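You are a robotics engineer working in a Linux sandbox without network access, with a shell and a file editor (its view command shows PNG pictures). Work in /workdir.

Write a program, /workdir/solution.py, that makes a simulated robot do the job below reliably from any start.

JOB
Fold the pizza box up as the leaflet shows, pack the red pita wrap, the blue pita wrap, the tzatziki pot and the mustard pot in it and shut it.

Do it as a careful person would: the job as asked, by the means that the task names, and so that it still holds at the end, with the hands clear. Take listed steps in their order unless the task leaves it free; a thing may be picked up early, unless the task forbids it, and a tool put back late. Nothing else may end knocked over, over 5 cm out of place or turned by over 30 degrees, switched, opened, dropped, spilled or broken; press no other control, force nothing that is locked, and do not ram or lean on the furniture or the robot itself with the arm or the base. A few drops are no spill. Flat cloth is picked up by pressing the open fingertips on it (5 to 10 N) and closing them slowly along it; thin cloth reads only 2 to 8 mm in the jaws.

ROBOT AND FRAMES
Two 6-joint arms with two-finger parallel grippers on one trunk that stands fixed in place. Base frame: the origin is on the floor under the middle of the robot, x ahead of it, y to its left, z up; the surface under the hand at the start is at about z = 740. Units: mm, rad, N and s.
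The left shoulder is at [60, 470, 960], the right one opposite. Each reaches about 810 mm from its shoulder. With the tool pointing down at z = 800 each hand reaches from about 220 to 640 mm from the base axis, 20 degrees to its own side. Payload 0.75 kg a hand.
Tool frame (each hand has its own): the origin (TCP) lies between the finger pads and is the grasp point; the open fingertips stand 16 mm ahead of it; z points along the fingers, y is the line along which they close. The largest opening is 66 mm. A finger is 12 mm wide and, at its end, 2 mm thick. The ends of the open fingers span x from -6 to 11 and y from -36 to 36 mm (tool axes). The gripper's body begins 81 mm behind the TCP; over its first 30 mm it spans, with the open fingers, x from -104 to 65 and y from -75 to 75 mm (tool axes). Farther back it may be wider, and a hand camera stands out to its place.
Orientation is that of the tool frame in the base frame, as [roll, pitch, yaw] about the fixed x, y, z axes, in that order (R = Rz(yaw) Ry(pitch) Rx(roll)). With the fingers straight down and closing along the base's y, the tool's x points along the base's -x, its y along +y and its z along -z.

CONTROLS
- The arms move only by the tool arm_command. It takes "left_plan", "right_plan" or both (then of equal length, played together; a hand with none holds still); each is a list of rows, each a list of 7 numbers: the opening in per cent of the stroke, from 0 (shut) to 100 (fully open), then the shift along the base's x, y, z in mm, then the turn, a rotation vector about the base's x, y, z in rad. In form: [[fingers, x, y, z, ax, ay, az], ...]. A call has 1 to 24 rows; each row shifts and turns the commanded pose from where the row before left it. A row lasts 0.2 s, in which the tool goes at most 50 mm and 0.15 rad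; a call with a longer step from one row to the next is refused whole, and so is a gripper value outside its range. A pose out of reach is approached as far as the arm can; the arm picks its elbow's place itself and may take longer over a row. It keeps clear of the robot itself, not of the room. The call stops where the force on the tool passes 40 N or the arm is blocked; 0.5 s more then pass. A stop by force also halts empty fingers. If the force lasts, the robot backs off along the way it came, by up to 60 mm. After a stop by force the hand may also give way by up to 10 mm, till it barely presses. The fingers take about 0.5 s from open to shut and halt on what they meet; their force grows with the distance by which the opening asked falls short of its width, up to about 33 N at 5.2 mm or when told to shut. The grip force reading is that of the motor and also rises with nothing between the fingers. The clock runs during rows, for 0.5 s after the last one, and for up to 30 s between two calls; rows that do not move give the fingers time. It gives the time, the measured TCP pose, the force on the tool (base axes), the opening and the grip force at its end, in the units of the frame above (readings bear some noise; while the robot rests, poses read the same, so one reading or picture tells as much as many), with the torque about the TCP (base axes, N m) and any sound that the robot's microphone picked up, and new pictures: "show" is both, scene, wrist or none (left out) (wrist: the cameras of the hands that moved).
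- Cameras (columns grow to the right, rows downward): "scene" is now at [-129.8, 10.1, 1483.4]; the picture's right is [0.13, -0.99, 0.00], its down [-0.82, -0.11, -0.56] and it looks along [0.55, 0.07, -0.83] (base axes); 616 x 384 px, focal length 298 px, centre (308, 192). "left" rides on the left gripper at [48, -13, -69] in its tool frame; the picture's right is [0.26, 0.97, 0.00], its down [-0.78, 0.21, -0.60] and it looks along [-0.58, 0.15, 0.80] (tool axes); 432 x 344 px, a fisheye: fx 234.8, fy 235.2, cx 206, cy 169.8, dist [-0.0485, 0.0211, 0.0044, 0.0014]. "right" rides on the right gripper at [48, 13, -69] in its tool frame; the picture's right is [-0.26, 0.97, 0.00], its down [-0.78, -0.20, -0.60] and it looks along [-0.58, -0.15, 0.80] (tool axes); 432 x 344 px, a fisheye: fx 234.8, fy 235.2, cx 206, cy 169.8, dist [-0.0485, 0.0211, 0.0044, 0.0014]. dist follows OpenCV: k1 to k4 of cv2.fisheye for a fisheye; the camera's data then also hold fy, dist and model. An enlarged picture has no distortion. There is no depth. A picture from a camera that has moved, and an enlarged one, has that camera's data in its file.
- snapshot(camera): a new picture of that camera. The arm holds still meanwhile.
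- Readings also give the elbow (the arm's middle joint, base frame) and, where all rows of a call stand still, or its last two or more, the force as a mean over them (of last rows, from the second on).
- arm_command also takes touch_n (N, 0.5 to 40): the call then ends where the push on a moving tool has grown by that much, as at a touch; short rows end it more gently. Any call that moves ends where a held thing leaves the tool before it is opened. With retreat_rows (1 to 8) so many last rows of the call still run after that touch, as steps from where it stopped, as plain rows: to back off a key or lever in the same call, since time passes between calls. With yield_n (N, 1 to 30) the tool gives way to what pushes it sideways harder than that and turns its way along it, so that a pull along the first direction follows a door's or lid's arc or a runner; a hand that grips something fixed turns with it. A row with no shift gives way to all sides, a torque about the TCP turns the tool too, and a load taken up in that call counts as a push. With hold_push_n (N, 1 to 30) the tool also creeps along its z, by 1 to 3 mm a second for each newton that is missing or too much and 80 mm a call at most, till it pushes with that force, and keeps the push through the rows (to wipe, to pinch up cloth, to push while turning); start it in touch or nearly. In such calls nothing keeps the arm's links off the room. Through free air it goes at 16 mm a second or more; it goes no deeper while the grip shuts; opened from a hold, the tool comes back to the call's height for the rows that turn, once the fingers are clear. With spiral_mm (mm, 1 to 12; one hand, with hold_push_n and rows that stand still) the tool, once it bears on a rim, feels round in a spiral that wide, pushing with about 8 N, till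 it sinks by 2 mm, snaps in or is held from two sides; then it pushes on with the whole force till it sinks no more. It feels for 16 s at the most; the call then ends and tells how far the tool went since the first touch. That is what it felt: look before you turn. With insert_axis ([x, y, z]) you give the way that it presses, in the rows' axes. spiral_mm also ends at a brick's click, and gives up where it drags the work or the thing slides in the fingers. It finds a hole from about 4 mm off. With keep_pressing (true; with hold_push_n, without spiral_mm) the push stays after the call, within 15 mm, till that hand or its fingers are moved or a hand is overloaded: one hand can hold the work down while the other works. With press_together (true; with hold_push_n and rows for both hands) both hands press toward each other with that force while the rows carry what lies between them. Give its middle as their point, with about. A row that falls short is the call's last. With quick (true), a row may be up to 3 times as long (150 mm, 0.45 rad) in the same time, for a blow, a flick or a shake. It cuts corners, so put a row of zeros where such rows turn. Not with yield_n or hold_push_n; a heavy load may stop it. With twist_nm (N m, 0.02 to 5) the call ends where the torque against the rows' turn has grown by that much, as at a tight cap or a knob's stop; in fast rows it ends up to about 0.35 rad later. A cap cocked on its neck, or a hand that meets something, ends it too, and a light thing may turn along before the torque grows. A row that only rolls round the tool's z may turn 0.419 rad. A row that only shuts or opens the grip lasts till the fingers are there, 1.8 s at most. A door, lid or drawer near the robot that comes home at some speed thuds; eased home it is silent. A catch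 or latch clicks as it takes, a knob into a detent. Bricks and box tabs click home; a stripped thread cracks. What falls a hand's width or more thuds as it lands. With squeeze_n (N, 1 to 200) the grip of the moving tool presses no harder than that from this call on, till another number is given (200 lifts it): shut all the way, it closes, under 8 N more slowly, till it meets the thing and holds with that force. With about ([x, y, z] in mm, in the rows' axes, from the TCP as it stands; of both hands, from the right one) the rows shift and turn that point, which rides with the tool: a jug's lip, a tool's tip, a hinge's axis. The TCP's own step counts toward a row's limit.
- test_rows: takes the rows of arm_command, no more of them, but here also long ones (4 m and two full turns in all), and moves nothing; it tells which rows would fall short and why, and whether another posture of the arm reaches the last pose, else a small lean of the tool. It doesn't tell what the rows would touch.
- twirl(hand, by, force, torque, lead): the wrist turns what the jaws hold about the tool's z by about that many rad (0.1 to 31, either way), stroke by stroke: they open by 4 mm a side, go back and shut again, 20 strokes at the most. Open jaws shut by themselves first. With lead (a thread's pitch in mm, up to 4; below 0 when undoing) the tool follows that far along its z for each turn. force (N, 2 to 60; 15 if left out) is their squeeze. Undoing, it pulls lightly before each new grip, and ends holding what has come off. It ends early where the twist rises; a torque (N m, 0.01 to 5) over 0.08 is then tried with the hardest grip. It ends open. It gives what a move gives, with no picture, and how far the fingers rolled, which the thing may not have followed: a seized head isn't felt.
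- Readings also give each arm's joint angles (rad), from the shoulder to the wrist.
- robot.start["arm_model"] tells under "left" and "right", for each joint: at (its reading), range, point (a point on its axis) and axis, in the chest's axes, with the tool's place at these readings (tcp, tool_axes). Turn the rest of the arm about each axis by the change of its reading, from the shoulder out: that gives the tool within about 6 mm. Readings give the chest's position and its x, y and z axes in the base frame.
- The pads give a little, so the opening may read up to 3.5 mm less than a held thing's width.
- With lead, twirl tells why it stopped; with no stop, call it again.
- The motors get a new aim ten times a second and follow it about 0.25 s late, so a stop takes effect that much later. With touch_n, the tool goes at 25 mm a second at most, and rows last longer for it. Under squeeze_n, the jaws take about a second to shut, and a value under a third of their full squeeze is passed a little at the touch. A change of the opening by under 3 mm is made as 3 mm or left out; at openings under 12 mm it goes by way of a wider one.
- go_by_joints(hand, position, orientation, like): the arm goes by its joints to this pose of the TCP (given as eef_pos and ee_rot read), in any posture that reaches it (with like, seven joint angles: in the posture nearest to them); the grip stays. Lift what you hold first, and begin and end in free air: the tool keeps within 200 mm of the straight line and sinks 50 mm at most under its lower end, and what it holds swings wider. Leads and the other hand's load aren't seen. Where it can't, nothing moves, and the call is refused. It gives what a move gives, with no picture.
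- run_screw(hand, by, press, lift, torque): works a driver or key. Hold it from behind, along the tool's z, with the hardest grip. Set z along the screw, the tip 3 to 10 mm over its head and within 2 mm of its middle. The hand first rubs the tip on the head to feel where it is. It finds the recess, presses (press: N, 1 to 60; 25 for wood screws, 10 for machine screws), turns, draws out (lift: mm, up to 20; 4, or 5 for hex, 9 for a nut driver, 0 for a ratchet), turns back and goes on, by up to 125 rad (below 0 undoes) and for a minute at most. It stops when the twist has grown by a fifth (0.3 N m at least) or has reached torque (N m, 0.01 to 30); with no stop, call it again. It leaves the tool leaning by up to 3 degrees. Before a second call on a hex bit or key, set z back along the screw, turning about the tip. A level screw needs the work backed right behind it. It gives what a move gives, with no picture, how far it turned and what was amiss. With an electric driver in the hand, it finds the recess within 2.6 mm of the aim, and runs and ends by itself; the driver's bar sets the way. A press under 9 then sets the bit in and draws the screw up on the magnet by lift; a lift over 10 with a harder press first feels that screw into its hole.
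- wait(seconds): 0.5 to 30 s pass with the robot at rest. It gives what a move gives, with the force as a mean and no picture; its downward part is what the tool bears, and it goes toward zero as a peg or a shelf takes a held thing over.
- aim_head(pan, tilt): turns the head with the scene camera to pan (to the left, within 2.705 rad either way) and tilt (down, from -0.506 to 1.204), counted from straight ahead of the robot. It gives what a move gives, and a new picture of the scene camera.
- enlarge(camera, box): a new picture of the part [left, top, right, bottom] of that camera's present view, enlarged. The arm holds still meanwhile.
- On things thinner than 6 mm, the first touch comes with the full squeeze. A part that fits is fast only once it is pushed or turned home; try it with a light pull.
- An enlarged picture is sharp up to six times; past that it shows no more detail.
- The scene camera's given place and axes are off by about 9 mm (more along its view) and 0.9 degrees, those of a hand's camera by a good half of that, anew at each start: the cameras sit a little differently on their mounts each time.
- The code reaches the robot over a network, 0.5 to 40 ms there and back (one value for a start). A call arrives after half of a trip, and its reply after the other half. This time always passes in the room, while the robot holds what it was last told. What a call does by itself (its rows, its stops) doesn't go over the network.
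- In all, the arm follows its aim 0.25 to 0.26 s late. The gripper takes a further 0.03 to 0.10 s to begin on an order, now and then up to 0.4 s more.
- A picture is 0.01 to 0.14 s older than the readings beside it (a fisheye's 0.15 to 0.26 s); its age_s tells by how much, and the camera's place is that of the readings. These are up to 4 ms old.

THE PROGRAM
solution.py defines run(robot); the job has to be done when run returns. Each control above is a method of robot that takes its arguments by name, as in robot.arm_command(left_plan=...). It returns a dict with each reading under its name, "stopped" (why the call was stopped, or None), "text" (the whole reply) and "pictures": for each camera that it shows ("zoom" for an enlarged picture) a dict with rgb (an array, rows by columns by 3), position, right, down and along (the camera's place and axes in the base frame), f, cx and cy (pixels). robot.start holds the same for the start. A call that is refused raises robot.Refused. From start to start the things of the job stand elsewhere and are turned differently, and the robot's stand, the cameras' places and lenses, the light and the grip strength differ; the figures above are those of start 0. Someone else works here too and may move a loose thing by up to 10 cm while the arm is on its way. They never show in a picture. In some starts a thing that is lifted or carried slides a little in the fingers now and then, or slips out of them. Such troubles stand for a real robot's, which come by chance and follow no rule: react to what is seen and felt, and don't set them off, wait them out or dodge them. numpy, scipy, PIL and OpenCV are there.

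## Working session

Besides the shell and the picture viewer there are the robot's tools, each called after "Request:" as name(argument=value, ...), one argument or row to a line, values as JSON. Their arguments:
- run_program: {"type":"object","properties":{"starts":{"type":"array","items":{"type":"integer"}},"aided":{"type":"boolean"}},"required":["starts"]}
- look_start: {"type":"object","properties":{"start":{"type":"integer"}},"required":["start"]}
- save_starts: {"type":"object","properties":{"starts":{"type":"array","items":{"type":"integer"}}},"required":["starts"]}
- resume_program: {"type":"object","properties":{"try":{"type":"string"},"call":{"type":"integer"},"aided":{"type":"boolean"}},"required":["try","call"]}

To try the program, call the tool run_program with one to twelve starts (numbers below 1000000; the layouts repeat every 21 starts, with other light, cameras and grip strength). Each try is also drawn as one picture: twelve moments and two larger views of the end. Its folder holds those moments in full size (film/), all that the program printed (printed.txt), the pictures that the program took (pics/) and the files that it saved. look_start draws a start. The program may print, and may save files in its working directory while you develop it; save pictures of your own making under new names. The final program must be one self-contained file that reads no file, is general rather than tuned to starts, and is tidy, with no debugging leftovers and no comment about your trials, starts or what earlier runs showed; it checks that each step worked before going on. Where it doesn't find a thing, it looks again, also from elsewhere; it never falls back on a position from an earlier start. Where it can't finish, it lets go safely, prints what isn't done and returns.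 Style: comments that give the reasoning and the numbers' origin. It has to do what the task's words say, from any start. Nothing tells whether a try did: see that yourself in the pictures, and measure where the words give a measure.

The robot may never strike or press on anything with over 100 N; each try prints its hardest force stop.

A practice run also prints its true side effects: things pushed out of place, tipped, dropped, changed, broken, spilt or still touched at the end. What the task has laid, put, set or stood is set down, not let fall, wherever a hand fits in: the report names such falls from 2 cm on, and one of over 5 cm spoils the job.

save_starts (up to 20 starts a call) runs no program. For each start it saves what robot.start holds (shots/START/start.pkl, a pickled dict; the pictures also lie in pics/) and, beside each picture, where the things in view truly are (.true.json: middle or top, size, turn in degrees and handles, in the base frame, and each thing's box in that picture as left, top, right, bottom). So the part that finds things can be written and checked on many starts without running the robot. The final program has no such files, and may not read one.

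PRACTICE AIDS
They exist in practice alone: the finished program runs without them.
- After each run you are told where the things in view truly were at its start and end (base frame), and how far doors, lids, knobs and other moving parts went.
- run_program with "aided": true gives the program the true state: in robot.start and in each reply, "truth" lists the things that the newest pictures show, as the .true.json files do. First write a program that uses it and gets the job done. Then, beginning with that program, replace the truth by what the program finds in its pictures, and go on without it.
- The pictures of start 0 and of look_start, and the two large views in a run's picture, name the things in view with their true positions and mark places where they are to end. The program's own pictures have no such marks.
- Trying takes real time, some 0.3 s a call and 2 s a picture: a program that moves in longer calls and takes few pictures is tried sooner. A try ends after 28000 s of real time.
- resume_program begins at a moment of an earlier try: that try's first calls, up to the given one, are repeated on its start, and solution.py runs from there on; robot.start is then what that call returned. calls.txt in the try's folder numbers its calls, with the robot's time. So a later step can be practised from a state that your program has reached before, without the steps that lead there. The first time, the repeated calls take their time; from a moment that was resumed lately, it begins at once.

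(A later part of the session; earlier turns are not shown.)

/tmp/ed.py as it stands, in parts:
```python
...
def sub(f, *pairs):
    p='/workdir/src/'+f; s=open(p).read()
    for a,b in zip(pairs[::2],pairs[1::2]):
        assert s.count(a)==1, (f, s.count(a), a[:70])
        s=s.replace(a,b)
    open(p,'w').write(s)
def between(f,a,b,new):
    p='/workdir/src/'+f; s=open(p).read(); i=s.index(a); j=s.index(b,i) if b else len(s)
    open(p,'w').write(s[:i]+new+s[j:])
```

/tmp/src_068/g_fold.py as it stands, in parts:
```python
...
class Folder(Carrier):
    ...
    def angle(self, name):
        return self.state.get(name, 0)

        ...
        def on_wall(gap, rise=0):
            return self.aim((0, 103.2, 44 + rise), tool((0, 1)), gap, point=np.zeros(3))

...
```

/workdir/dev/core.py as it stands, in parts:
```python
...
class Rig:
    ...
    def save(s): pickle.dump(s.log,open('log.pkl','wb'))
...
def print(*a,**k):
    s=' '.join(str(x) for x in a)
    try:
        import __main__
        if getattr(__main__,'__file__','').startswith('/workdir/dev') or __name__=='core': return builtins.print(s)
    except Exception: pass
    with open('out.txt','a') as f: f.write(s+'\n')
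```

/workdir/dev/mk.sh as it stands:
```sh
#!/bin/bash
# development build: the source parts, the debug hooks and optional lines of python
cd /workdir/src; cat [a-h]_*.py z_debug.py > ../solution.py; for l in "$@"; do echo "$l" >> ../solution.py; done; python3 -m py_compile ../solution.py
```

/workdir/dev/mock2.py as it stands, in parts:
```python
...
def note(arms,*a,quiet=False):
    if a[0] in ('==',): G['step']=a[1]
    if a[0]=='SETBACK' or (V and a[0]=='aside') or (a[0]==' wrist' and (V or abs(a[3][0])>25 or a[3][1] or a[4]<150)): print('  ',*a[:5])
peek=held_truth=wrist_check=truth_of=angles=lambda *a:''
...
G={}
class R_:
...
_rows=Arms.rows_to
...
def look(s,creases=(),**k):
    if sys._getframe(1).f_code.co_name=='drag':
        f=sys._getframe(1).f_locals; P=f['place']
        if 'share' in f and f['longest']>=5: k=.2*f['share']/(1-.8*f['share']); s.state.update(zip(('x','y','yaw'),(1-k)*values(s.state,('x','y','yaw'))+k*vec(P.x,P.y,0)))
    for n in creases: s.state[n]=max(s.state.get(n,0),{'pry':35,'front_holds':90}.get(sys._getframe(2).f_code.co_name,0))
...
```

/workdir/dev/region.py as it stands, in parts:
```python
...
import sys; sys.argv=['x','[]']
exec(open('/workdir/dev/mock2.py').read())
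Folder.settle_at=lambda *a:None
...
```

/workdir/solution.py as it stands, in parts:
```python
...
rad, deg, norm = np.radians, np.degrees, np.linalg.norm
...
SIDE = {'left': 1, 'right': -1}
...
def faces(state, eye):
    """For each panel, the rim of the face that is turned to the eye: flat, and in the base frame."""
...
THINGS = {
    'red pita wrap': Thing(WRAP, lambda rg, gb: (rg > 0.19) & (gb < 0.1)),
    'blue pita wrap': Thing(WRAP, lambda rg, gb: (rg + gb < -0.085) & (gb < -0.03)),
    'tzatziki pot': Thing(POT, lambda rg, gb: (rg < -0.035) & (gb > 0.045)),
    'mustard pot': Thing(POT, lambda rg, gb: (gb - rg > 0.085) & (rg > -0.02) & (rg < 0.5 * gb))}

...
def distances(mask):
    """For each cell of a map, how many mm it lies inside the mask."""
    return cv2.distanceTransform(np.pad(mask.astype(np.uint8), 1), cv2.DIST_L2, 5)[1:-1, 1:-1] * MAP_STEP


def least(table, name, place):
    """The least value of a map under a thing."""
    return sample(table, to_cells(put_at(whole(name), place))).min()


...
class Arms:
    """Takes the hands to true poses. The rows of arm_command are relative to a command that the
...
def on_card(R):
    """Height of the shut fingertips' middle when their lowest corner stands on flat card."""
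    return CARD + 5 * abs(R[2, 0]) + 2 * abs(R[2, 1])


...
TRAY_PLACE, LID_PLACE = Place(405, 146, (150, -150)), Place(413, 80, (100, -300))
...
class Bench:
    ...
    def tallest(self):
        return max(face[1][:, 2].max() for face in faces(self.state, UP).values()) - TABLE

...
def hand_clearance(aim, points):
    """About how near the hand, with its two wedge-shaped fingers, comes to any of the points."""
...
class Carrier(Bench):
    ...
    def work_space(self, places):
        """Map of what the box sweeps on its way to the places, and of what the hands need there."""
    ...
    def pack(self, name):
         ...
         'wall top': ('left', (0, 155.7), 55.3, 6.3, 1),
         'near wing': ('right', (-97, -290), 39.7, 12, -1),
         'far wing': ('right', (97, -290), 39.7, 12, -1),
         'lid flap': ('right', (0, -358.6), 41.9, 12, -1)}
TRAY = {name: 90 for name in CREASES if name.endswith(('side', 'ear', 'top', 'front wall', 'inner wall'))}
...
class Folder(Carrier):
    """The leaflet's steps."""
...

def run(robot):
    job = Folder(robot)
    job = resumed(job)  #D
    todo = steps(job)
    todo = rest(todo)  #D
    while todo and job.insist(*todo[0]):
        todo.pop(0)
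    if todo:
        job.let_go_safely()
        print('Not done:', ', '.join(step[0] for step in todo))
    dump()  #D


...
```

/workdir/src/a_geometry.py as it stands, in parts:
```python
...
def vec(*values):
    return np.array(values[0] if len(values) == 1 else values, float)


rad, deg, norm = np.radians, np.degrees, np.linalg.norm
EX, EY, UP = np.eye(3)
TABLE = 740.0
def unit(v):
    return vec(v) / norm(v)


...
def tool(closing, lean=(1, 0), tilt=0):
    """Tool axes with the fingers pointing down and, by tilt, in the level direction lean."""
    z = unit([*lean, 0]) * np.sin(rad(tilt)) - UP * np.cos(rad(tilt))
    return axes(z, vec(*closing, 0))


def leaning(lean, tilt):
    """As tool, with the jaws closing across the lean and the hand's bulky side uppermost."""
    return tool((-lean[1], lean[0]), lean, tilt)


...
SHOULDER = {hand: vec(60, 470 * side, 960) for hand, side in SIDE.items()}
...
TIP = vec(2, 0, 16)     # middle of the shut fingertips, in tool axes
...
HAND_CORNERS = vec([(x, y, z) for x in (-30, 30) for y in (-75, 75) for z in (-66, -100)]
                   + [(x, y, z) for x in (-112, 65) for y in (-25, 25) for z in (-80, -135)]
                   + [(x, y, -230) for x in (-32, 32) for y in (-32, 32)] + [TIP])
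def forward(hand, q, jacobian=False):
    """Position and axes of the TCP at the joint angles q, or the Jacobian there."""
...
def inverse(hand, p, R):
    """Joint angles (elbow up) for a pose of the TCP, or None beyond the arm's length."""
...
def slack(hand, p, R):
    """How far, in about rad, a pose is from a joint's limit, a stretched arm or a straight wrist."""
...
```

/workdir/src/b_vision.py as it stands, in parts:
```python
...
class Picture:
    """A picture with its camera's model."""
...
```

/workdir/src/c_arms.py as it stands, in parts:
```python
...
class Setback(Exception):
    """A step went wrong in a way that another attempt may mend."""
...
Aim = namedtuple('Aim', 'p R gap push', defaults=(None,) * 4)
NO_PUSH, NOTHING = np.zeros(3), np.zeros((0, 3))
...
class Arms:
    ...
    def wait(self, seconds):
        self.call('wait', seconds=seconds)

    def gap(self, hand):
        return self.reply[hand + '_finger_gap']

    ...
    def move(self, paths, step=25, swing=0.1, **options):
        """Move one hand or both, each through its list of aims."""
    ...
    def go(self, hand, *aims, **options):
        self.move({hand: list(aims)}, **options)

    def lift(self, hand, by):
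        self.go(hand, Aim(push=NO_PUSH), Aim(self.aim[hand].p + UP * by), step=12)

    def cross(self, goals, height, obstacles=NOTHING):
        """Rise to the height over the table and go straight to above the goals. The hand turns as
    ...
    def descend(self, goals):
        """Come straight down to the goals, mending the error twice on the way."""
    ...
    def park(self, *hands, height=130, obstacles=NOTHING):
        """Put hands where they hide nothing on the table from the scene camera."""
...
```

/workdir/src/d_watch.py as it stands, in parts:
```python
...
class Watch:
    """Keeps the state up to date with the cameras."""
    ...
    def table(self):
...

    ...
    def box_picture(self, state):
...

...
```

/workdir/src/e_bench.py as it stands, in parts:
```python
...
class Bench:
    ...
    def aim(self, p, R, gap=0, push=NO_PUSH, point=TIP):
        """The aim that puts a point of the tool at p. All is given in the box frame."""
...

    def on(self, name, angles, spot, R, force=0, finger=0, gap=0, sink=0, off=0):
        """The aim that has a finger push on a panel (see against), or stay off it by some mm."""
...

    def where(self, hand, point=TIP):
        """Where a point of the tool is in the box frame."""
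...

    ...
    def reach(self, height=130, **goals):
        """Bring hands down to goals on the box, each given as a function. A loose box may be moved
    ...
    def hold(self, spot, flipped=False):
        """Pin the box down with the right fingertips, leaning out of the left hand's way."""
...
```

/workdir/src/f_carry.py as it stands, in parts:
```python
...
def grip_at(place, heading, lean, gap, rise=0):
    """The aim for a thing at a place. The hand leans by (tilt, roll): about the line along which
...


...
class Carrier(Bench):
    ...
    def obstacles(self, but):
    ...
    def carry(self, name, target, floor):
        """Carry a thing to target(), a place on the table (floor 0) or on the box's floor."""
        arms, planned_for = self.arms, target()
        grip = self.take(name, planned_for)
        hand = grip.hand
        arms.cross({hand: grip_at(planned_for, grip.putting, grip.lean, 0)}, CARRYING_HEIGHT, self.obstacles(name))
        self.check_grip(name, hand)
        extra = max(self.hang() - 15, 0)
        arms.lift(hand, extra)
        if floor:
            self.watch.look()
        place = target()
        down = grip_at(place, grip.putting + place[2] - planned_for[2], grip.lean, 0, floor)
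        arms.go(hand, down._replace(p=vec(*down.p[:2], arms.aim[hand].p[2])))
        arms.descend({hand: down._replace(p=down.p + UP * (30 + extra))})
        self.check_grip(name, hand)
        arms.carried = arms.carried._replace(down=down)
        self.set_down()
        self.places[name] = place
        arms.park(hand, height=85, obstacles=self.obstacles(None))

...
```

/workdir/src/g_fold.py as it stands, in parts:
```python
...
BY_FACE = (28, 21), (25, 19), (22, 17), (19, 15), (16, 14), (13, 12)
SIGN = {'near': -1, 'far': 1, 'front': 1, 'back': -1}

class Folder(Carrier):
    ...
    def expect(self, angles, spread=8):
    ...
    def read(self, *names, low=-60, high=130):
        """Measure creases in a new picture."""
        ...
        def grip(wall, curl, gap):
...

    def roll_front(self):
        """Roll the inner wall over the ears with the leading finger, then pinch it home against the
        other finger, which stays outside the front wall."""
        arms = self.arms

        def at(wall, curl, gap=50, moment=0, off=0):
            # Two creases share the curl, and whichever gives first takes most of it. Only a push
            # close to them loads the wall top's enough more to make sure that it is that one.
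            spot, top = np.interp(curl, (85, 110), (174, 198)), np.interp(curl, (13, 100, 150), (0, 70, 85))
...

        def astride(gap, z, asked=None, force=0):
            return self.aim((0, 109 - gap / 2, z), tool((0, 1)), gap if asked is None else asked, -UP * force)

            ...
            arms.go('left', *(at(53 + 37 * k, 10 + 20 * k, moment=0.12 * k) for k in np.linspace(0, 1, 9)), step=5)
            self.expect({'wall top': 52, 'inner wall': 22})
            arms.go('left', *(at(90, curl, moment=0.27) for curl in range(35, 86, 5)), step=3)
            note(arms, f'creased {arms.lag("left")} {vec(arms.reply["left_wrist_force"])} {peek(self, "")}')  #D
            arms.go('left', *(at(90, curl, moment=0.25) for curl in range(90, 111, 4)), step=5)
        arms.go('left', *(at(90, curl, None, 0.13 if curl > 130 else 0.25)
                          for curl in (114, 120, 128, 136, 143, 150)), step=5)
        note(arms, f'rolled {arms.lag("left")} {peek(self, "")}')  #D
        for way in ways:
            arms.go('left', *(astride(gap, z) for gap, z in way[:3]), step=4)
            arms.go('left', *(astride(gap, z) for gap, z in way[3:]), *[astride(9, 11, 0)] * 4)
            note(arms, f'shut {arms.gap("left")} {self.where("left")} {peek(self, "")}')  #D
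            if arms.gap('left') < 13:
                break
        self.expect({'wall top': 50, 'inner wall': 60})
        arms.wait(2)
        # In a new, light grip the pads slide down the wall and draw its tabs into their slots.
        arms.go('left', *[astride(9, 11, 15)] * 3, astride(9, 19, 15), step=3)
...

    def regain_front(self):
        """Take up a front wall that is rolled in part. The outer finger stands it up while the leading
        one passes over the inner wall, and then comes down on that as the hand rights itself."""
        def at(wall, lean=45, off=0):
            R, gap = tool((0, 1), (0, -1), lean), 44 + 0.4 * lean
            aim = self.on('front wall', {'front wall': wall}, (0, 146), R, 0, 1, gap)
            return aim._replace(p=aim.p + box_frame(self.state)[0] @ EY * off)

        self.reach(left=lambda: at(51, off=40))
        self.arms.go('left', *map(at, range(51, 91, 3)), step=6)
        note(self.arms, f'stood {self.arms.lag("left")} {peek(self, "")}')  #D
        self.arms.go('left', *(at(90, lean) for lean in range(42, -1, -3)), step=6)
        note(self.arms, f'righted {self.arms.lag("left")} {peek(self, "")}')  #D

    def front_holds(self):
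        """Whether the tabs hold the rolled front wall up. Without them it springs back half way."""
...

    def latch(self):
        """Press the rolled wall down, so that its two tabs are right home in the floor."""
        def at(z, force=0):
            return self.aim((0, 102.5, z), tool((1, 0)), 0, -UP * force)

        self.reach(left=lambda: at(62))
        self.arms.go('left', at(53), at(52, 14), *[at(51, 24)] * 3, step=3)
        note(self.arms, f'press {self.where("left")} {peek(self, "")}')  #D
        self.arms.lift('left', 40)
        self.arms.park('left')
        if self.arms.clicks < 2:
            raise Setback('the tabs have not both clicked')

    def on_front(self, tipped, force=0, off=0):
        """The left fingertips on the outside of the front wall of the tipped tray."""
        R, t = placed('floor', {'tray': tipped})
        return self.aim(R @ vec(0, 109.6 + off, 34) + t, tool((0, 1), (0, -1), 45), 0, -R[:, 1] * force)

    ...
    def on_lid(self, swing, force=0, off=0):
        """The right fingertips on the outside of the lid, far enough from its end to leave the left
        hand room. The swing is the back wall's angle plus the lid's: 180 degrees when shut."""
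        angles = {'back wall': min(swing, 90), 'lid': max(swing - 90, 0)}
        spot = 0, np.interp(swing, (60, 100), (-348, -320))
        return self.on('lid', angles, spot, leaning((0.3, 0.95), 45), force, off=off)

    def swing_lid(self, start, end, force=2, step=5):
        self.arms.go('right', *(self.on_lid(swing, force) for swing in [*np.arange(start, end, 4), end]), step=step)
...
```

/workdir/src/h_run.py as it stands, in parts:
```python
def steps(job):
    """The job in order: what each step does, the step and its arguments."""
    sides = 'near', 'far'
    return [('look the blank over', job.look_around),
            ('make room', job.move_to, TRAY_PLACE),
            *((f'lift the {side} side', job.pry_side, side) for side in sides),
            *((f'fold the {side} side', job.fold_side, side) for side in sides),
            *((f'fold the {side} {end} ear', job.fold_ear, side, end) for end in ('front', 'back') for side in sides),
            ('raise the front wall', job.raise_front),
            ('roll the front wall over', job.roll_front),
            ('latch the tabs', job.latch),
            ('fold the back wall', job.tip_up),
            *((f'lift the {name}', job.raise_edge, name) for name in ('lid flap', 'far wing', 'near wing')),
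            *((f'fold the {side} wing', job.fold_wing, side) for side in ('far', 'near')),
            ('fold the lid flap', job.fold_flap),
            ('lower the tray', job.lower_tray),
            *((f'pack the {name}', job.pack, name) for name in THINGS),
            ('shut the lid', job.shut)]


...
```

```bash
cd /workdir; ls runs/093_start116/pics | grep scene | head; cat runs/093_start116/pics/764_zoom.json | cut -c1-600; cat > dev/lidfit.py <<'E'
import sys, pickle, json, glob, numpy as np
from PIL import Image
sys.path.insert(0, '/workdir'); import solution as S
L = pickle.load(open('/workdir/runs/094_start116/log.pkl', 'rb')); st = dict(L[725]['state'])
def load(f):
    d = json.load(open(f)); d['rgb'] = np.array(Image.open(f[:-4]+'png').convert('RGB')); return d
sc = S.Picture('scene', load(sorted(glob.glob('/workdir/runs/093_start116/pics/*scene.json'))[-1]))
class A:
    state = st
    def call(self, c, **k): print(k['box']); raise KeyError
w = S.Watch(A()); w.scene = sc
for bw in (5, 10, 15, 22, 26):
    try: print(bw, end=' '); w.box_picture(dict(st, **{'back wall': bw, 'lid': 1, 'lid flap': 66, 'x': 413.5, 'y': 96.5, 'yaw': 0}))
    except KeyError: pass
for n in (735, 736, 764, 765, 767): print(n, {k: v for k, v in load(f'/workdir/runs/093_start116/pics/{n}_zoom.json').items() if k in ('f', 'cx', 'cy', 'box')})
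print({k: v for k, v in sc.data.items() if k in ('f', 'cx', 'cy')})
E
python dev/lidfit.py
```

```text
000_scene.json
000_scene.png
002_scene.json
002_scene.png
{"position": [-122.8, 6.8, 1480.4], "right": [0.0796, -0.9968, 0.0], "down": [-0.8097, -0.0647, -0.5832], "along": [0.5814, 0.0464, -0.8123], "f": 938.4, "cx": 234.2, "cy": 209.7, "age_s": 0.084}
5 [229, 125, 440, 256]
10 [229, 124, 440, 256]
15 [229, 124, 440, 255]
22 [229, 121, 437, 251]
26 [229, 120, 435, 248]
735 {'f': 945.4, 'cx': 232.1, 'cy': 211.3}
736 {'f': 938.4, 'cx': 234.2, 'cy': 209.7}
764 {'f': 938.4, 'cx': 234.2, 'cy': 209.7}
765 {'f': 416.4, 'cx': 311.3, 'cy': 191.3}
767 {'f': 938.4, 'cx': 234.2, 'cy': 209.7}
{'f': 317.7, 'cx': 308.0, 'cy': 192.0}
```

```bash
cd /workdir; ls runs/094_start116/pics | grep -E '^7[4-9].*right.png' | tr '\n' ' '; python - <<'E'
from PIL import Image
import glob
b=sorted(f for f in glob.glob('runs/094_start116/pics/*_right.png') if int(f.split('/')[-1].split('_')[0])>740)[:4]
a=[f'runs/093_start116/pics/{n}_right.png' for n in (772,779,781,783)]
out=Image.new('RGB',(432*3,344*2))
for j,row in enumerate((a,b)):
    for i,f in enumerate((row[0],row[2],row[3])): out.paste(Image.open(f).convert('RGB').point(lambda v:min(255,v*1.3)),(432*i,344*j))
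out.save('v/a.png'); print(b)
E
```

```text
791_right.png 799_right.png ['runs/094_start116/pics/791_right.png', 'runs/094_start116/pics/799_right.png', 'runs/094_start116/pics/801_right.png', 'runs/094_start116/pics/803_right.png']
```

View /workdir/v/a.png

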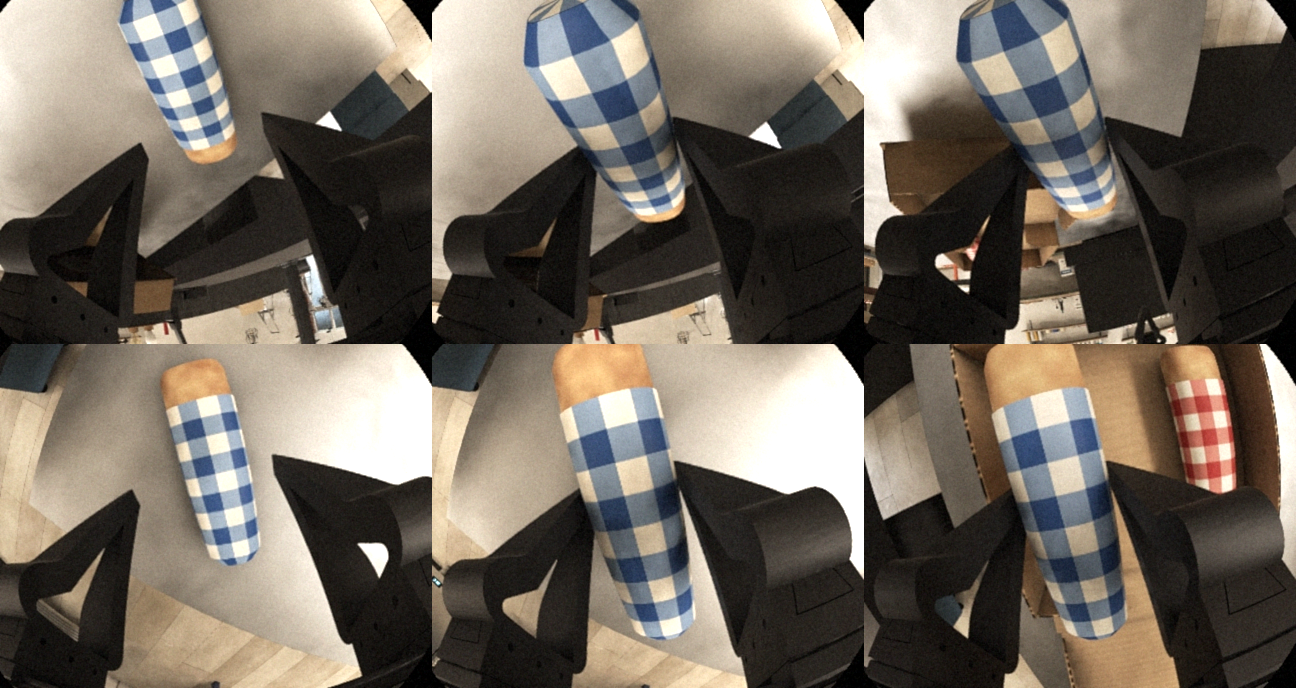

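```bash
cd /workdir; python - <<'E'
exec(open('/workdir/dev/ed.py').read())
between('c_arms.py', '    def cross(self', '    def descend(self', '''    def cross(self, goals, height, obstacles=NOTHING):
        """Rise to the height over the table and go straight to above the goals, over the obstacles'
        points. The hand turns as its joints allow, not the shortest way."""
        def raised(p, R):
            # The hand's corners and a wrap's ends, 21 mm below the TCP, clear by 25 mm whatever lies
            # within 65 mm of them: the waypoints are 35 mm apart, and the arm cuts corners.
            corners = np.vstack([HAND_CORNERS @ R.T, vec([64, 0, -21], [-64, 0, -21], [0, 64, -21], [0, -64, -21])])
            near = norm((obstacles - p)[:, None, :2] - corners[:, :2], axis=2) < 65
            needed = (obstacles[:, 2:] - corners[:, 2] + 25)[near]
            return vec(*p[:2], needed.max(initial=max(p[2], TABLE + height)))

        paths = {}
        for hand, goal in goals.items():
            now = self.aim[hand]
            a, b = raised(now.p, now.R), raised(goal.p, goal.R)
            # An arm that is stretched draws in as it rises.
            inward = unit((SHOULDER[hand] - a) * (1, 1, 0))
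            a = next((a + inward * d for d in range(0, 101, 10) if slack(hand, a + inward * d, now.R) > -0.03), a)
            qa, qb = inverse(hand, a, now.R), inverse(hand, b, goal.R)
            if qa is None or qb is None:
                raise Setback(f'the {hand} hand cannot pass that high')
            count = 1 + int(max(np.abs(qb - qa).max() / 0.12, norm(b - a) / 35))
            paths[hand] = [Aim(a, push=NO_PUSH)]
            for k in np.arange(1, count + 1) / count:
                R = forward(hand, qa + k * (qb - qa))[1]
                paths[hand].append(Aim(raised(a + k * (b - a), R), R, goal.gap))
        self.move(paths, step=42, swing=0.14)

''')
E
sed -n '/def cross/,/def descend/p' src/c_arms.py | tail -8; cat dev/ed.py; cat dev/mockall.sh; sed -n 1,80p dev/mock2.py
```

```text
            count = 1 + int(max(np.abs(qb - qa).max() / 0.12, norm(b - a) / 35))
            paths[hand] = [Aim(a, push=NO_PUSH)]
            for k in np.arange(1, count + 1) / count:
                R = forward(hand, qa + k * (qb - qa))[1]
                paths[hand].append(Aim(raised(a + k * (b - a), R), R, goal.gap))
        self.move(paths, step=42, swing=0.14)

    def descend(self, goals):
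import re
def sub(f, *pairs):
    p='/workdir/src/'+f; s=open(p).read()
    for a,b in zip(pairs[::2],pairs[1::2]):
        assert s.count(a)==1, (f, s.count(a), a[:70])
        s=s.replace(a,b)
    open(p,'w').write(s)
def between(f,a,b,new):
    p='/workdir/src/'+f; s=open(p).read(); i=s.index(a); j=s.index(b,i) if b else len(s)
    open(p,'w').write(s[:i]+new+s[j:])
cd /workdir; (python3 dev/mock2.py "range(0,11)" > /tmp/m1 2>&1 & python3 dev/mock2.py "range(11,21)" > /tmp/m2 2>&1; wait); cat /tmp/m1 /tmp/m2 | uniq | sed -e 's/ pita wrap//g; s/ pot//g; s/\(\.[0-9]\)[0-9]\{4,\}/\1/; s/ hands 50//; s/ clear True//; s/ things 50//' | tr -s ' ' | tr '\n' ';' | sed 's/;\([0-9]\)/\n\1/g' | cut -c1-330
"""dry run of solution.py on a perfect fake robot"""
import sys,pickle,types,time,os
os.chdir('/tmp'); src=open('/workdir/solution.py').read(); exec(src)
LAY=pickle.load(open('/workdir/dev/lay.pkl','rb'))
def record(*a): pass
V=len(sys.argv)>2
def note(arms,*a,quiet=False):
    if a[0] in ('==',): G['step']=a[1]
    if a[0]=='SETBACK' or (V and a[0]=='aside') or (a[0]==' wrist' and (V or abs(a[3][0])>25 or a[3][1] or a[4]<150)): print('  ',*a[:5])
peek=held_truth=wrist_check=truth_of=angles=lambda *a:''
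dump=mark=lambda *a:None
G={}
class R_:
    Refused=KeyError
    start=pickle.load(open('/workdir/shots/0/start.pkl','rb'))
def call(self,control,**k):
    G['calls']+=1; G['t']+=.5+.2*max([len(v) for n,v in k.items() if n.endswith('plan')]+[0])+k.get('seconds',0); self.clicks=2*(G['step']=='latch the tabs'); return {'stopped':None,'text':''}
Arms.call=call
_pose=Arms.pose; Arms.pose=lambda s,h:_pose(s,h) if s.aim[h].p is None else s.aim[h][:2]
Arms.gap=lambda s,h:(45 if G.get('job') and G['job'].arms.carried else max(s.aim[h].gap,{'pry':55,'grip_wall':8}.get(sys._getframe(1).f_code.co_name,0))) if h in s.aim else 66
_rows=Arms.rows_to
def rows_to(s,h,goal,n):
    r=_rows(s,h,goal,n); o='left' if h=='right' else 'right'; a=s.aim[o]
    pts=vec([HAND_CORNERS[i]*(1-k)+HAND_CORNERS[j]*k for i in range(21) for j in range(i+1) for k in (0,.5)])@a.R.T+a.p
    J=G['job']; things=[put_at(whole(n),p) for n,p in J.places.items() if not (G['step'].endswith(n) or G['step']=='make room')]
    w=G['worst'].setdefault(G['step'],[9,99,True,99]); w[0]=min(w[0],slack(h,goal.p,goal.R)); w[1]=min(w[1],hand_clearance(goal,pts)); w[2]&=bool(min(surroundings(goal.p,goal.R))>0)
    if things: w[3]=min(w[3],hand_clearance(goal,np.vstack(things)))
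    return r
Arms.rows_to=rows_to
def look(s,creases=(),**k):
    if sys._getframe(1).f_code.co_name=='drag':
        f=sys._getframe(1).f_locals; P=f['place']
        if 'share' in f and f['longest']>=5: k=.2*f['share']/(1-.8*f['share']); s.state.update(zip(('x','y','yaw'),(1-k)*values(s.state,('x','y','yaw'))+k*vec(P.x,P.y,0)))
    for n in creases: s.state[n]=max(s.state.get(n,0),{'pry':35,'front_holds':90}.get(sys._getframe(2).f_code.co_name,0))
Watch.look=look; Watch.turn_head=lambda *a:None; Watch.table=lambda *a:None; Watch.from_hand=lambda *a:types.SimpleNamespace(balance=lambda w:0)
def survey(s): b=G['L']['pizza box']; s.state.update(x=b['centre'][0],y=b['centre'][1],yaw=b['yaw']%360-180)
Watch.survey=survey
def find(s,n,o): t=G['L'][n]; s.places.setdefault(n,vec(*t['centre'][:2],t['yaw']+90))
Carrier.find=find; spot_thing=lambda *a:None; fit_thing=lambda p,s,n,near,yaws:(vec(*near,yaws[0]),1); table_white=lambda *a:0; fit_held=lambda *a: np.zeros(2)
def table_top(*a): return filled([to_cells(vec((235,-515),(800,-515),(800,650),(235,650)))],MAP_SIZE)
_init=Folder.__init__
def init(s,r): G['job']=None; _init(s,r); G['job']=s
Folder.__init__=init
for k in eval(sys.argv[1]):
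    G.update(L=LAY[k],calls=0,t=0,worst={},step='start'); t0=time.time(); print(k); run(R_())
    for n,w in G['worst'].items():
        if V or w[0]<.02 or w[1]<8 or not w[2] or w[3]<2: print(f'     {n}: slack {w[0]:.2f} hands {w[1]:.0f} clear {w[2]} things {w[3]:.0f}')
    if V: print('   calls',G['calls'],'t',round(G['t']),'cpu',round(time.time()-t0))
```

```bash
cd /workdir; python - <<'E'
exec(open('/workdir/dev/ed.py').read())
between('c_arms.py', '            # The hand\'s corners and a wrap', '            return vec(*p[:2], needed', '''            # Each corner of the hand clears by 25 mm whatever lies within 65 mm of it: the waypoints are
            # 35 mm apart, and the arm cuts corners. A wrap hangs 21 mm low and sticks out 65 mm more.
            corners, radii = np.vstack([HAND_CORNERS @ R.T, -21 * UP]), [65] * len(HAND_CORNERS) + [130]
            near = norm((obstacles - p)[:, None, :2] - corners[:, :2], axis=2) < radii
            needed = (obstacles[:, 2:] - corners[:, 2] + 25)[near]
''')
sub('f_carry.py', '''        hand = grip.hand
        arms.cross({hand: grip_at(planned_for''', '''        hand = grip.hand
        if floor:
            self.watch.look()       # the way may lead over the lid
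        arms.cross({hand: grip_at(planned_for''')
# lid: keep the fingertips off the table
sub('g_fold.py', '''        return self.on('lid', angles, spot, leaning((0.3, 0.95), 45), force, off=off)

    def swing_lid''', '''        aim = self.on('lid', angles, spot, leaning((0.3, 0.95), 45), force, off=off)
        # Under a lid that lies low, they wedge in just above the table.
        return aim._replace(p=aim.p + UP * max(TABLE + 7 - (aim.p + aim.R @ TIP)[2], 0))

    def swing_lid''')
s = open('src/g_fold.py').read()
i = s.index('    def roll_front(self):'); j = s.index('    def regain_front(self):')
print(s[i-1500:i])
E
cp src/g_fold.py /tmp/g_fold_before.py
```

```text
 'inner wall': 0.6 * curl})
            point = TIP + EY * max(gap - CARD, 0) / 2
            return self.aim(R @ vec(0, 196, CARD / 2) + t, axes(-R[:, 1], -R[:, 2]), gap, point=point)

        self.settle_at(TRAY_PLACE)
        if self.angle('front wall') < 8:
            self.raise_edge('wall top', 5)
            self.settle_at(TRAY_PLACE)
        self.hold((0, -30), flipped=True)
        for side in ('near', 'far'):
            self.straighten_side(side)
        self.reach(left=lambda: scoop(222, 4))
        arms.go('left', scoop(199, 3.5), step=4)
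        arms.go('left', scoop(199, 10), scoop(196, 18), grip(0, 45, 26), step=4)
        arms.go('left', *(grip(0, 45, gap) for gap in (20, 14, 8, 0, 0, 0)), step=4)
        note(arms, f'front grip {arms.gap("left")} {peek(self, "inner wall")}')  #D
        arms.go('left', *(grip(wall, np.interp(wall, (0, 60, 94), (45, 20, 10)), 0) for wall in range(4, 95, 6)),
                step=6, swing=0.06)
        note(arms, f'front raised {arms.gap("left")} {arms.lag("left")} {peek(self, "front wall")}')  #D
        arms.wait(SETTING_TIME)
        arms.go('left', *(grip(wall, 10, 0) for wall in range(88, 55, -6)), *[Aim(gap=20)] * 3, step=6, swing=0.06)
        self.withdraw('left')
        self.expect({'front wall': 49, 'wall top': 10, 'inner wall': 20})
        self.read('front wall', low=0)
        if self.angle('front wall') < 35:
            self.read('front wall', 'wall top', low=0, high=60)
        self.confirm('front wall', 35)
```

```bash
cd /workdir; python - <<'E'
exec(open('/workdir/dev/ed.py').read())
between('g_fold.py', '''        def astride(gap, z, asked=None, force=0):''', '''        self.hold((0, -30), flipped=True)
        if self.angle('wall top') + self.angle''', '')
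between('g_fold.py', '''        for way in ways:
            arms.go('left', *(astride''', '''    def regain_front(self):''', '''        self.pinch_front(*ways)

    def pinch_front(self, *ways):
        """Pinch the rolled front wall shut, in one way after the other, and get its tabs into their slots."""
        def astride(gap, z, asked=None, force=0):
            return self.aim((0, 109 - gap / 2, z), tool((0, 1)), gap if asked is None else asked, -UP * force)

        arms = self.arms
        for way in ways:
            arms.go('left', *(astride(gap, z) for gap, z in way[:3]), step=4)
            arms.go('left', *(astride(gap, z) for gap, z in way[3:]), *[astride(9, 11, 0)] * 4)
            note(arms, f'shut {arms.gap("left")} {self.where("left")} {peek(self, "")}')  #D
            if arms.gap('left') < 13:
                break
        self.expect({'wall top': 50, 'inner wall': 60})
        arms.wait(2)
        # In a new, light grip the pads slide down the wall and draw the tabs in. Pads that slide too
        # easily for that need a firmer one.
        for squeeze in RUBS:
            arms.go('left', *[Aim(gap=15, push=NO_PUSH)] * 3, astride(9, 19, 15), step=3)
            note(arms, f'opened {arms.gap("left")} {self.where("left")} {peek(self, "")}')  #D
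            arms.go('left', *[astride(9, 19, 0)] * 6, squeeze_n=squeeze)
            arms.go('left', astride(9, 3.2, 0, 14), *[astride(9, 3.2, 0, 18)] * 3, step=2)
            note(arms, f'rubbed {squeeze} {arms.gap("left")} {self.where("left")} {vec(arms.reply["left_wrist_force"])} {peek(self, "")}')  #D
            if arms.clicks >= 2:
                break
        arms.go('left', *[astride(9, 8, 46)] * 4, squeeze_n=200)
        arms.lift('left', 70)
        if not self.front_holds():
            raise Setback('the tabs do not catch')

''')
between('g_fold.py', '''    def latch(self):''', '''    def on_front(self''', '''    def lock_front(self):
        """Roll the front wall over, from wherever an earlier attempt has left it, and press it down,
        so that its two tabs are right home in the floor."""
        def on_top(z, force=0):
            return self.aim((0, 101, z), tool((1, 0)), 0, -UP * force)

        arms = self.arms
        if self.angle('wall top') <= 30:
            self.roll_front()
        elif not self.front_holds():
            self.read('wall top', low=0, high=80)
            self.roll_front()
        elif arms.clicks < 2:
            # The tabs have stuck on the floor, short of their slots.
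            self.hold((0, -30), flipped=True)
            self.reach(left=lambda: self.on_wall(30, 36))
            arms.go('left', self.on_wall(30), step=6)
            self.pinch_front(BY_FACE)
        self.reach(left=lambda: on_top(62))
        arms.go('left', on_top(53), on_top(52, 14), *[on_top(51, 24)] * 3, step=3)
        note(arms, f'press {self.where("left")} {peek(self, "")}')  #D
        arms.lift('left', 40)
        arms.park('left')
        if arms.clicks < 2:
            raise Setback('the tabs have not both clicked')

''')
sub('g_fold.py', "SIGN = {'near'", "RUBS = 10, 14, 18     # squeezes with which it is then rubbed down\nSIGN = {'near'")
sub('h_run.py', """            ('roll the front wall over', job.roll_front),
            ('latch the tabs', job.latch),
""", """            ('roll the front wall over and lock it', job.lock_front),
""")
E
sed -i "s/=='latch the tabs'/=='roll the front wall over and lock it'/" dev/mock2.py
sed -n '/def roll_front/,/def pinch_front/p' src/g_fold.py; bash dev/mk.sh; time bash dev/mockall.sh
```

```text
    def roll_front(self):
        """Roll the inner wall over the ears with the leading finger, then pinch it home against the
        other finger, which stays outside the front wall."""
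        arms = self.arms

        def at(wall, curl, gap=50, moment=0, off=0):
            # Two creases share the curl, and whichever gives first takes most of it. Only a push
            # close to them loads the wall top's enough more to make sure that it is that one.
            spot, top = np.interp(curl, (85, 110), (174, 198)), np.interp(curl, (13, 100, 150), (0, 70, 85))
            angles = {'front wall': wall, 'wall top': top, 'inner wall': curl - top}
            R = tool((0, 1), (0, -1), np.interp(curl, (35, 90), (20, 0)))
            if gap is None:
                gap = 110 - (against('inner wall', angles, (0, spot), R, -1)[0] + R @ TIP)[1]
            return self.on('inner wall', angles, (0, spot), R, 1000 * moment / (spot - 155.7), -1, gap, off=off)

        self.hold((0, -30), flipped=True)
        if self.angle('wall top') + self.angle('inner wall') > 60:
            ways = BY_FACE, BY_EDGE
            self.regain_front()
        else:
            ways = BY_EDGE,
            self.reach(left=lambda: at(53, 10, off=12))
            arms.go('left', *(at(53 + 37 * k, 10 + 20 * k, moment=0.12 * k) for k in np.linspace(0, 1, 9)), step=5)
            self.expect({'wall top': 52, 'inner wall': 22})
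            arms.go('left', *(at(90, curl, moment=0.27) for curl in range(35, 86, 5)), step=3)
            note(arms, f'creased {arms.lag("left")} {vec(arms.reply["left_wrist_force"])} {peek(self, "")}')  #D
            arms.go('left', *(at(90, curl, moment=0.25) for curl in range(90, 111, 4)), step=5)
        arms.go('left', *(at(90, curl, None, 0.13 if curl > 130 else 0.25)
                          for curl in (114, 120, 128, 136, 143, 150)), step=5)
        note(arms, f'rolled {arms.lag("left")} {peek(self, "")}')  #D
        self.pinch_front(*ways)

    def pinch_front(self, *ways):
0; wrist red left (10, -15) 93.0; lift the near side: slack 0.33 clear False; shut the lid: slack 0.22 hands 3 things 15
1; wrist red left (-25, -15) 49.5; make room: slack 0.09 clear False things 99; lift the near side: slack 0.36 clear False; shut the lid: slack 0.22 hands 3 things 15
2; wrist red left (0, -20) 67.4; lift the near side: slack 0.33 clear False; shut the lid: slack 0.22 hands 3 things 15
3; lift the near side: slack 0.33 clear False; shut the lid: slack 0.22 hands 3 things 15
4; lift the near side: slack 0.33 clear False; shut the lid: slack 0.22 hands 3 things 15
5; lift the near side: slack 0.33 clear False; shut the lid: slack 0.22 hands 3 things 15
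6; lift the near side: slack 0.33 clear False; shut the lid: slack 0.22 hands 3 things 15
7; lift the near side: slack 0.33 clear False; shut the lid: slack 0.22 hands 3 things 15
8; wrist blue right (20, 0) 146.3; lift the near side: slack 0.33 clear False; pack the blue: slack 0.14 things 1; shut the lid: slack 0.22 hands 3 things 15
9; lift the near side: slack 0.33 clear False; shut the lid: slack 0.22 hands 3 things 15
10; wrist tzatziki left (45, 0) 178.0; lift the near side: slack 0.33 clear False; pack the tzatziki: slack 0.10 clear False things 21; shut the lid: slack 0.22 hands 3 things 15
11; lift the near side: slack 0.34 clear False; pack the mustard: slack 0.10 clear False things 19; shut the lid: slack 0.22 hands 3 things 15
12; wrist red left (10, 5) 159.8; lift the near side: slack 0.33 clear False; shut the lid: slack 0.22 hands 3 things 15
13; lift the near side: slack 0.33 clear False; shut the lid: slack 0.22 hands 3 things 15
14; lift the near side: slack 0.33 clear False; shut the lid: slack 0.22 hands 3 things 15
15; lift the near side: slack 0.33 clear False; shut the lid: slack 0.22 hands 3 things 15
16; lift the near side: slack 0.33 clear False; shut the lid: slack 0.22 hands 3 things 15
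17; lift the near side: slack 0.33 clear False; shut the lid: slack 0.22 hands 3 things 15
18; lift the near side: slack 0.33 clear False; shut the lid: slack 0.22 hands 3 things 15
19; wrist blue right (-30, -20) -84.9; lift the near side: slack 0.33 clear False; pack the blue: slack 0.05 clear False things 10; shut the lid: slack 0.22 hands 3 things 15
20; lift the near side: slack 0.33 clear False; shut the lid: slack 0.22 hands 3 things 15;
real	2m43.985s
user	4m58.808s
sys	0m0.253s
```

```bash
cd /workdir; cat > dev/x_inj.py <<'E'
_pinch, _shut, _I = Folder.pinch_front, Folder.shut, {'n': 0, 'flat': 0}
def _kind(job): return int(abs(job.arms.robot.start['left_eef_pos'][0] * 10 + job.arms.robot.start['right_eef_pos'][1] * 10)) % 6
def pinch_front(self, *ways):
    global RUBS
    _I['n'] += 1; k = _kind(self) % 3; note(self.arms, 'INJECT', k, _I['n'])
    RUBS = (10, 14, 18) if _I['n'] > 1 or k == 2 else (() if k == 0 else (3, 14, 18))
    if k == 2 and _I['n'] == 1: self.arms.clicks = -2
    try: _pinch(self, *ways)
    finally:
        if k == 2 and _I['n'] == 2: self.arms.clicks += 2
Folder.pinch_front = pinch_front
def shut(self):
    if not _I['flat'] and _kind(self) < 4:
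        _I['flat'] = 1; R = tool((1, 0)); self.watch.look(); a0 = self.angle('back wall') + self.angle('lid')
        at = lambda a, f=0, up=0: self.aim((0, -106.5 - 170 * np.cos(rad(a)), on_card(R) + 170 * np.sin(rad(a)) + up), R, 0, -UP * f)
        self.reach(self.tallest() + 45, right=lambda: at(a0, 0, 15))
        self.arms.go('right', *(at(a) for a in np.linspace(a0, 0, 6)), at(0, 6), step=6); self.arms.wait(4 + 6 * (_kind(self) % 2))
        self.arms.go('right', *(at(a) for a in np.linspace(0, 30, 6)), step=8); self.arms.park('right', height=200); self.arms.wait(5)
        note(self.arms, 'INJECT flat', peek(self, 'back wall'), peek(self, 'lid'))
    _shut(self)
Folder.shut = shut
E
bash dev/mk.sh "$(cat dev/x_inj.py)"; tail -3 solution.py; python -c "import solution"
cat > dev/sweep.py <<'E'
"""sweep.py file seed : carries from random places over the open lid, on the perfect robot"""
import sys
f, seed = sys.argv[1:3]; sys.argv = ['', '[]']
exec(open('/workdir/dev/mock2.py').read().replace("'/workdir/solution.py'", repr(f)))
rng = np.random.default_rng(int(seed)); W = {}
def rows2(s, h, goal, n):
    a = s.aim[h]; J = G['job']
    if sys._getframe(3).f_code.co_name == 'cross' or sys._getframe(4).f_code.co_name == 'cross':
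        pts = np.vstack([v[1] for k, v in faces(J.state, UP).items() if 'lid' in k or 'wing' in k])
        for k in np.linspace(0, 1, 5): W['c'] = min(W['c'], hand_clearance(Aim(a.p + k * (goal.p - a.p), goal.R, 40), pts))
    return _rows(s, h, goal, n)
Arms.rows_to = rows2
res = []
for i in range(45):
    G.update(calls=0, t=0, worst={}, step='x'); J = Folder(R_()); J.state.update(TRAY, x=413., y=80. + rng.uniform(-15, 15), yaw=0.); J.state.update({'back wall': 26, 'lid': -1, 'lid flap': 70, 'near wing': 95, 'far wing': 95})
    J.arms.park(*SIDE, height=200); name = rng.choice(['blue pita wrap', 'mustard pot', 'red pita wrap'])
    free = distances(1 - J.work_space([TRAY_PLACE, LID_PLACE]))
    while True:
        P = vec(rng.uniform(290, 660), rng.uniform(-490, 0), rng.uniform(0, 180))
        if least(free, name, P) >= 12 and (P[0] < 600 or P[1] < -400): break
    J.places[name] = P; G['L'] = {name: dict(centre=P, yaw=0)}; W['c'] = 99; err = ''
    try: J.pack(name)
    except Setback as e: err = str(e)
    res.append(W['c'])
    if err or W['c'] < 15: print(name[:4], P.round(), round(W['c']), err)
print(f, 'min', np.sort(res)[:6].round())
E
cp solution.py /tmp/new.py; (python dev/sweep.py /tmp/new.py 1 > /tmp/s1 2>&1 &) ; sed 's/^def run(robot)/RESUME=None\ndef run(robot)/' dev/final_093.py > /tmp/old.py; (python dev/sweep.py /tmp/old.py 1 > /tmp/s2 2>&1 &); sleep 45; cat /tmp/s1 /tmp/s2
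```

```text
        note(self.arms, 'INJECT flat', peek(self, 'back wall'), peek(self, 'lid'))
    _shut(self)
Folder.shut = shut
Traceback (most recent call last):
  File "/workdir/dev/sweep.py", line 16, in <module>
    J.arms.park(*SIDE, height=200); name = rng.choice(['blue pita wrap', 'mustard pot', 'red pita wrap'])
    ~~~~~~~~~~~^^^^^^^^^^^^^^^^^^^
  File "<string>", line 780, in park
  File "<string>", line 765, in cross
  File "<string>", line 715, in move
  File "<string>", line 704, in plan
  File "/workdir/dev/sweep.py", line 10, in rows2
    for k in np.linspace(0, 1, 5): W['c'] = min(W['c'], hand_clearance(Aim(a.p + k * (goal.p - a.p), goal.R, 40), pts))
                                                ~^^^^^
KeyError: 'c'
Traceback (most recent call last):
  File "/workdir/dev/sweep.py", line 16, in <module>
    J.arms.park(*SIDE, height=200); name = rng.choice(['blue pita wrap', 'mustard pot', 'red pita wrap'])
    ~~~~~~~~~~~^^^^^^^^^^^^^^^^^^^
  File "<string>", line 773, in park
  File "<string>", line 759, in cross
  File "<string>", line 713, in move
  File "<string>", line 702, in plan
  File "/workdir/dev/sweep.py", line 10, in rows2
    for k in np.linspace(0, 1, 5): W['c'] = min(W['c'], hand_clearance(Aim(a.p + k * (goal.p - a.p), goal.R, 40), pts))
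                                                ~^^^^^
KeyError: 'c'
```

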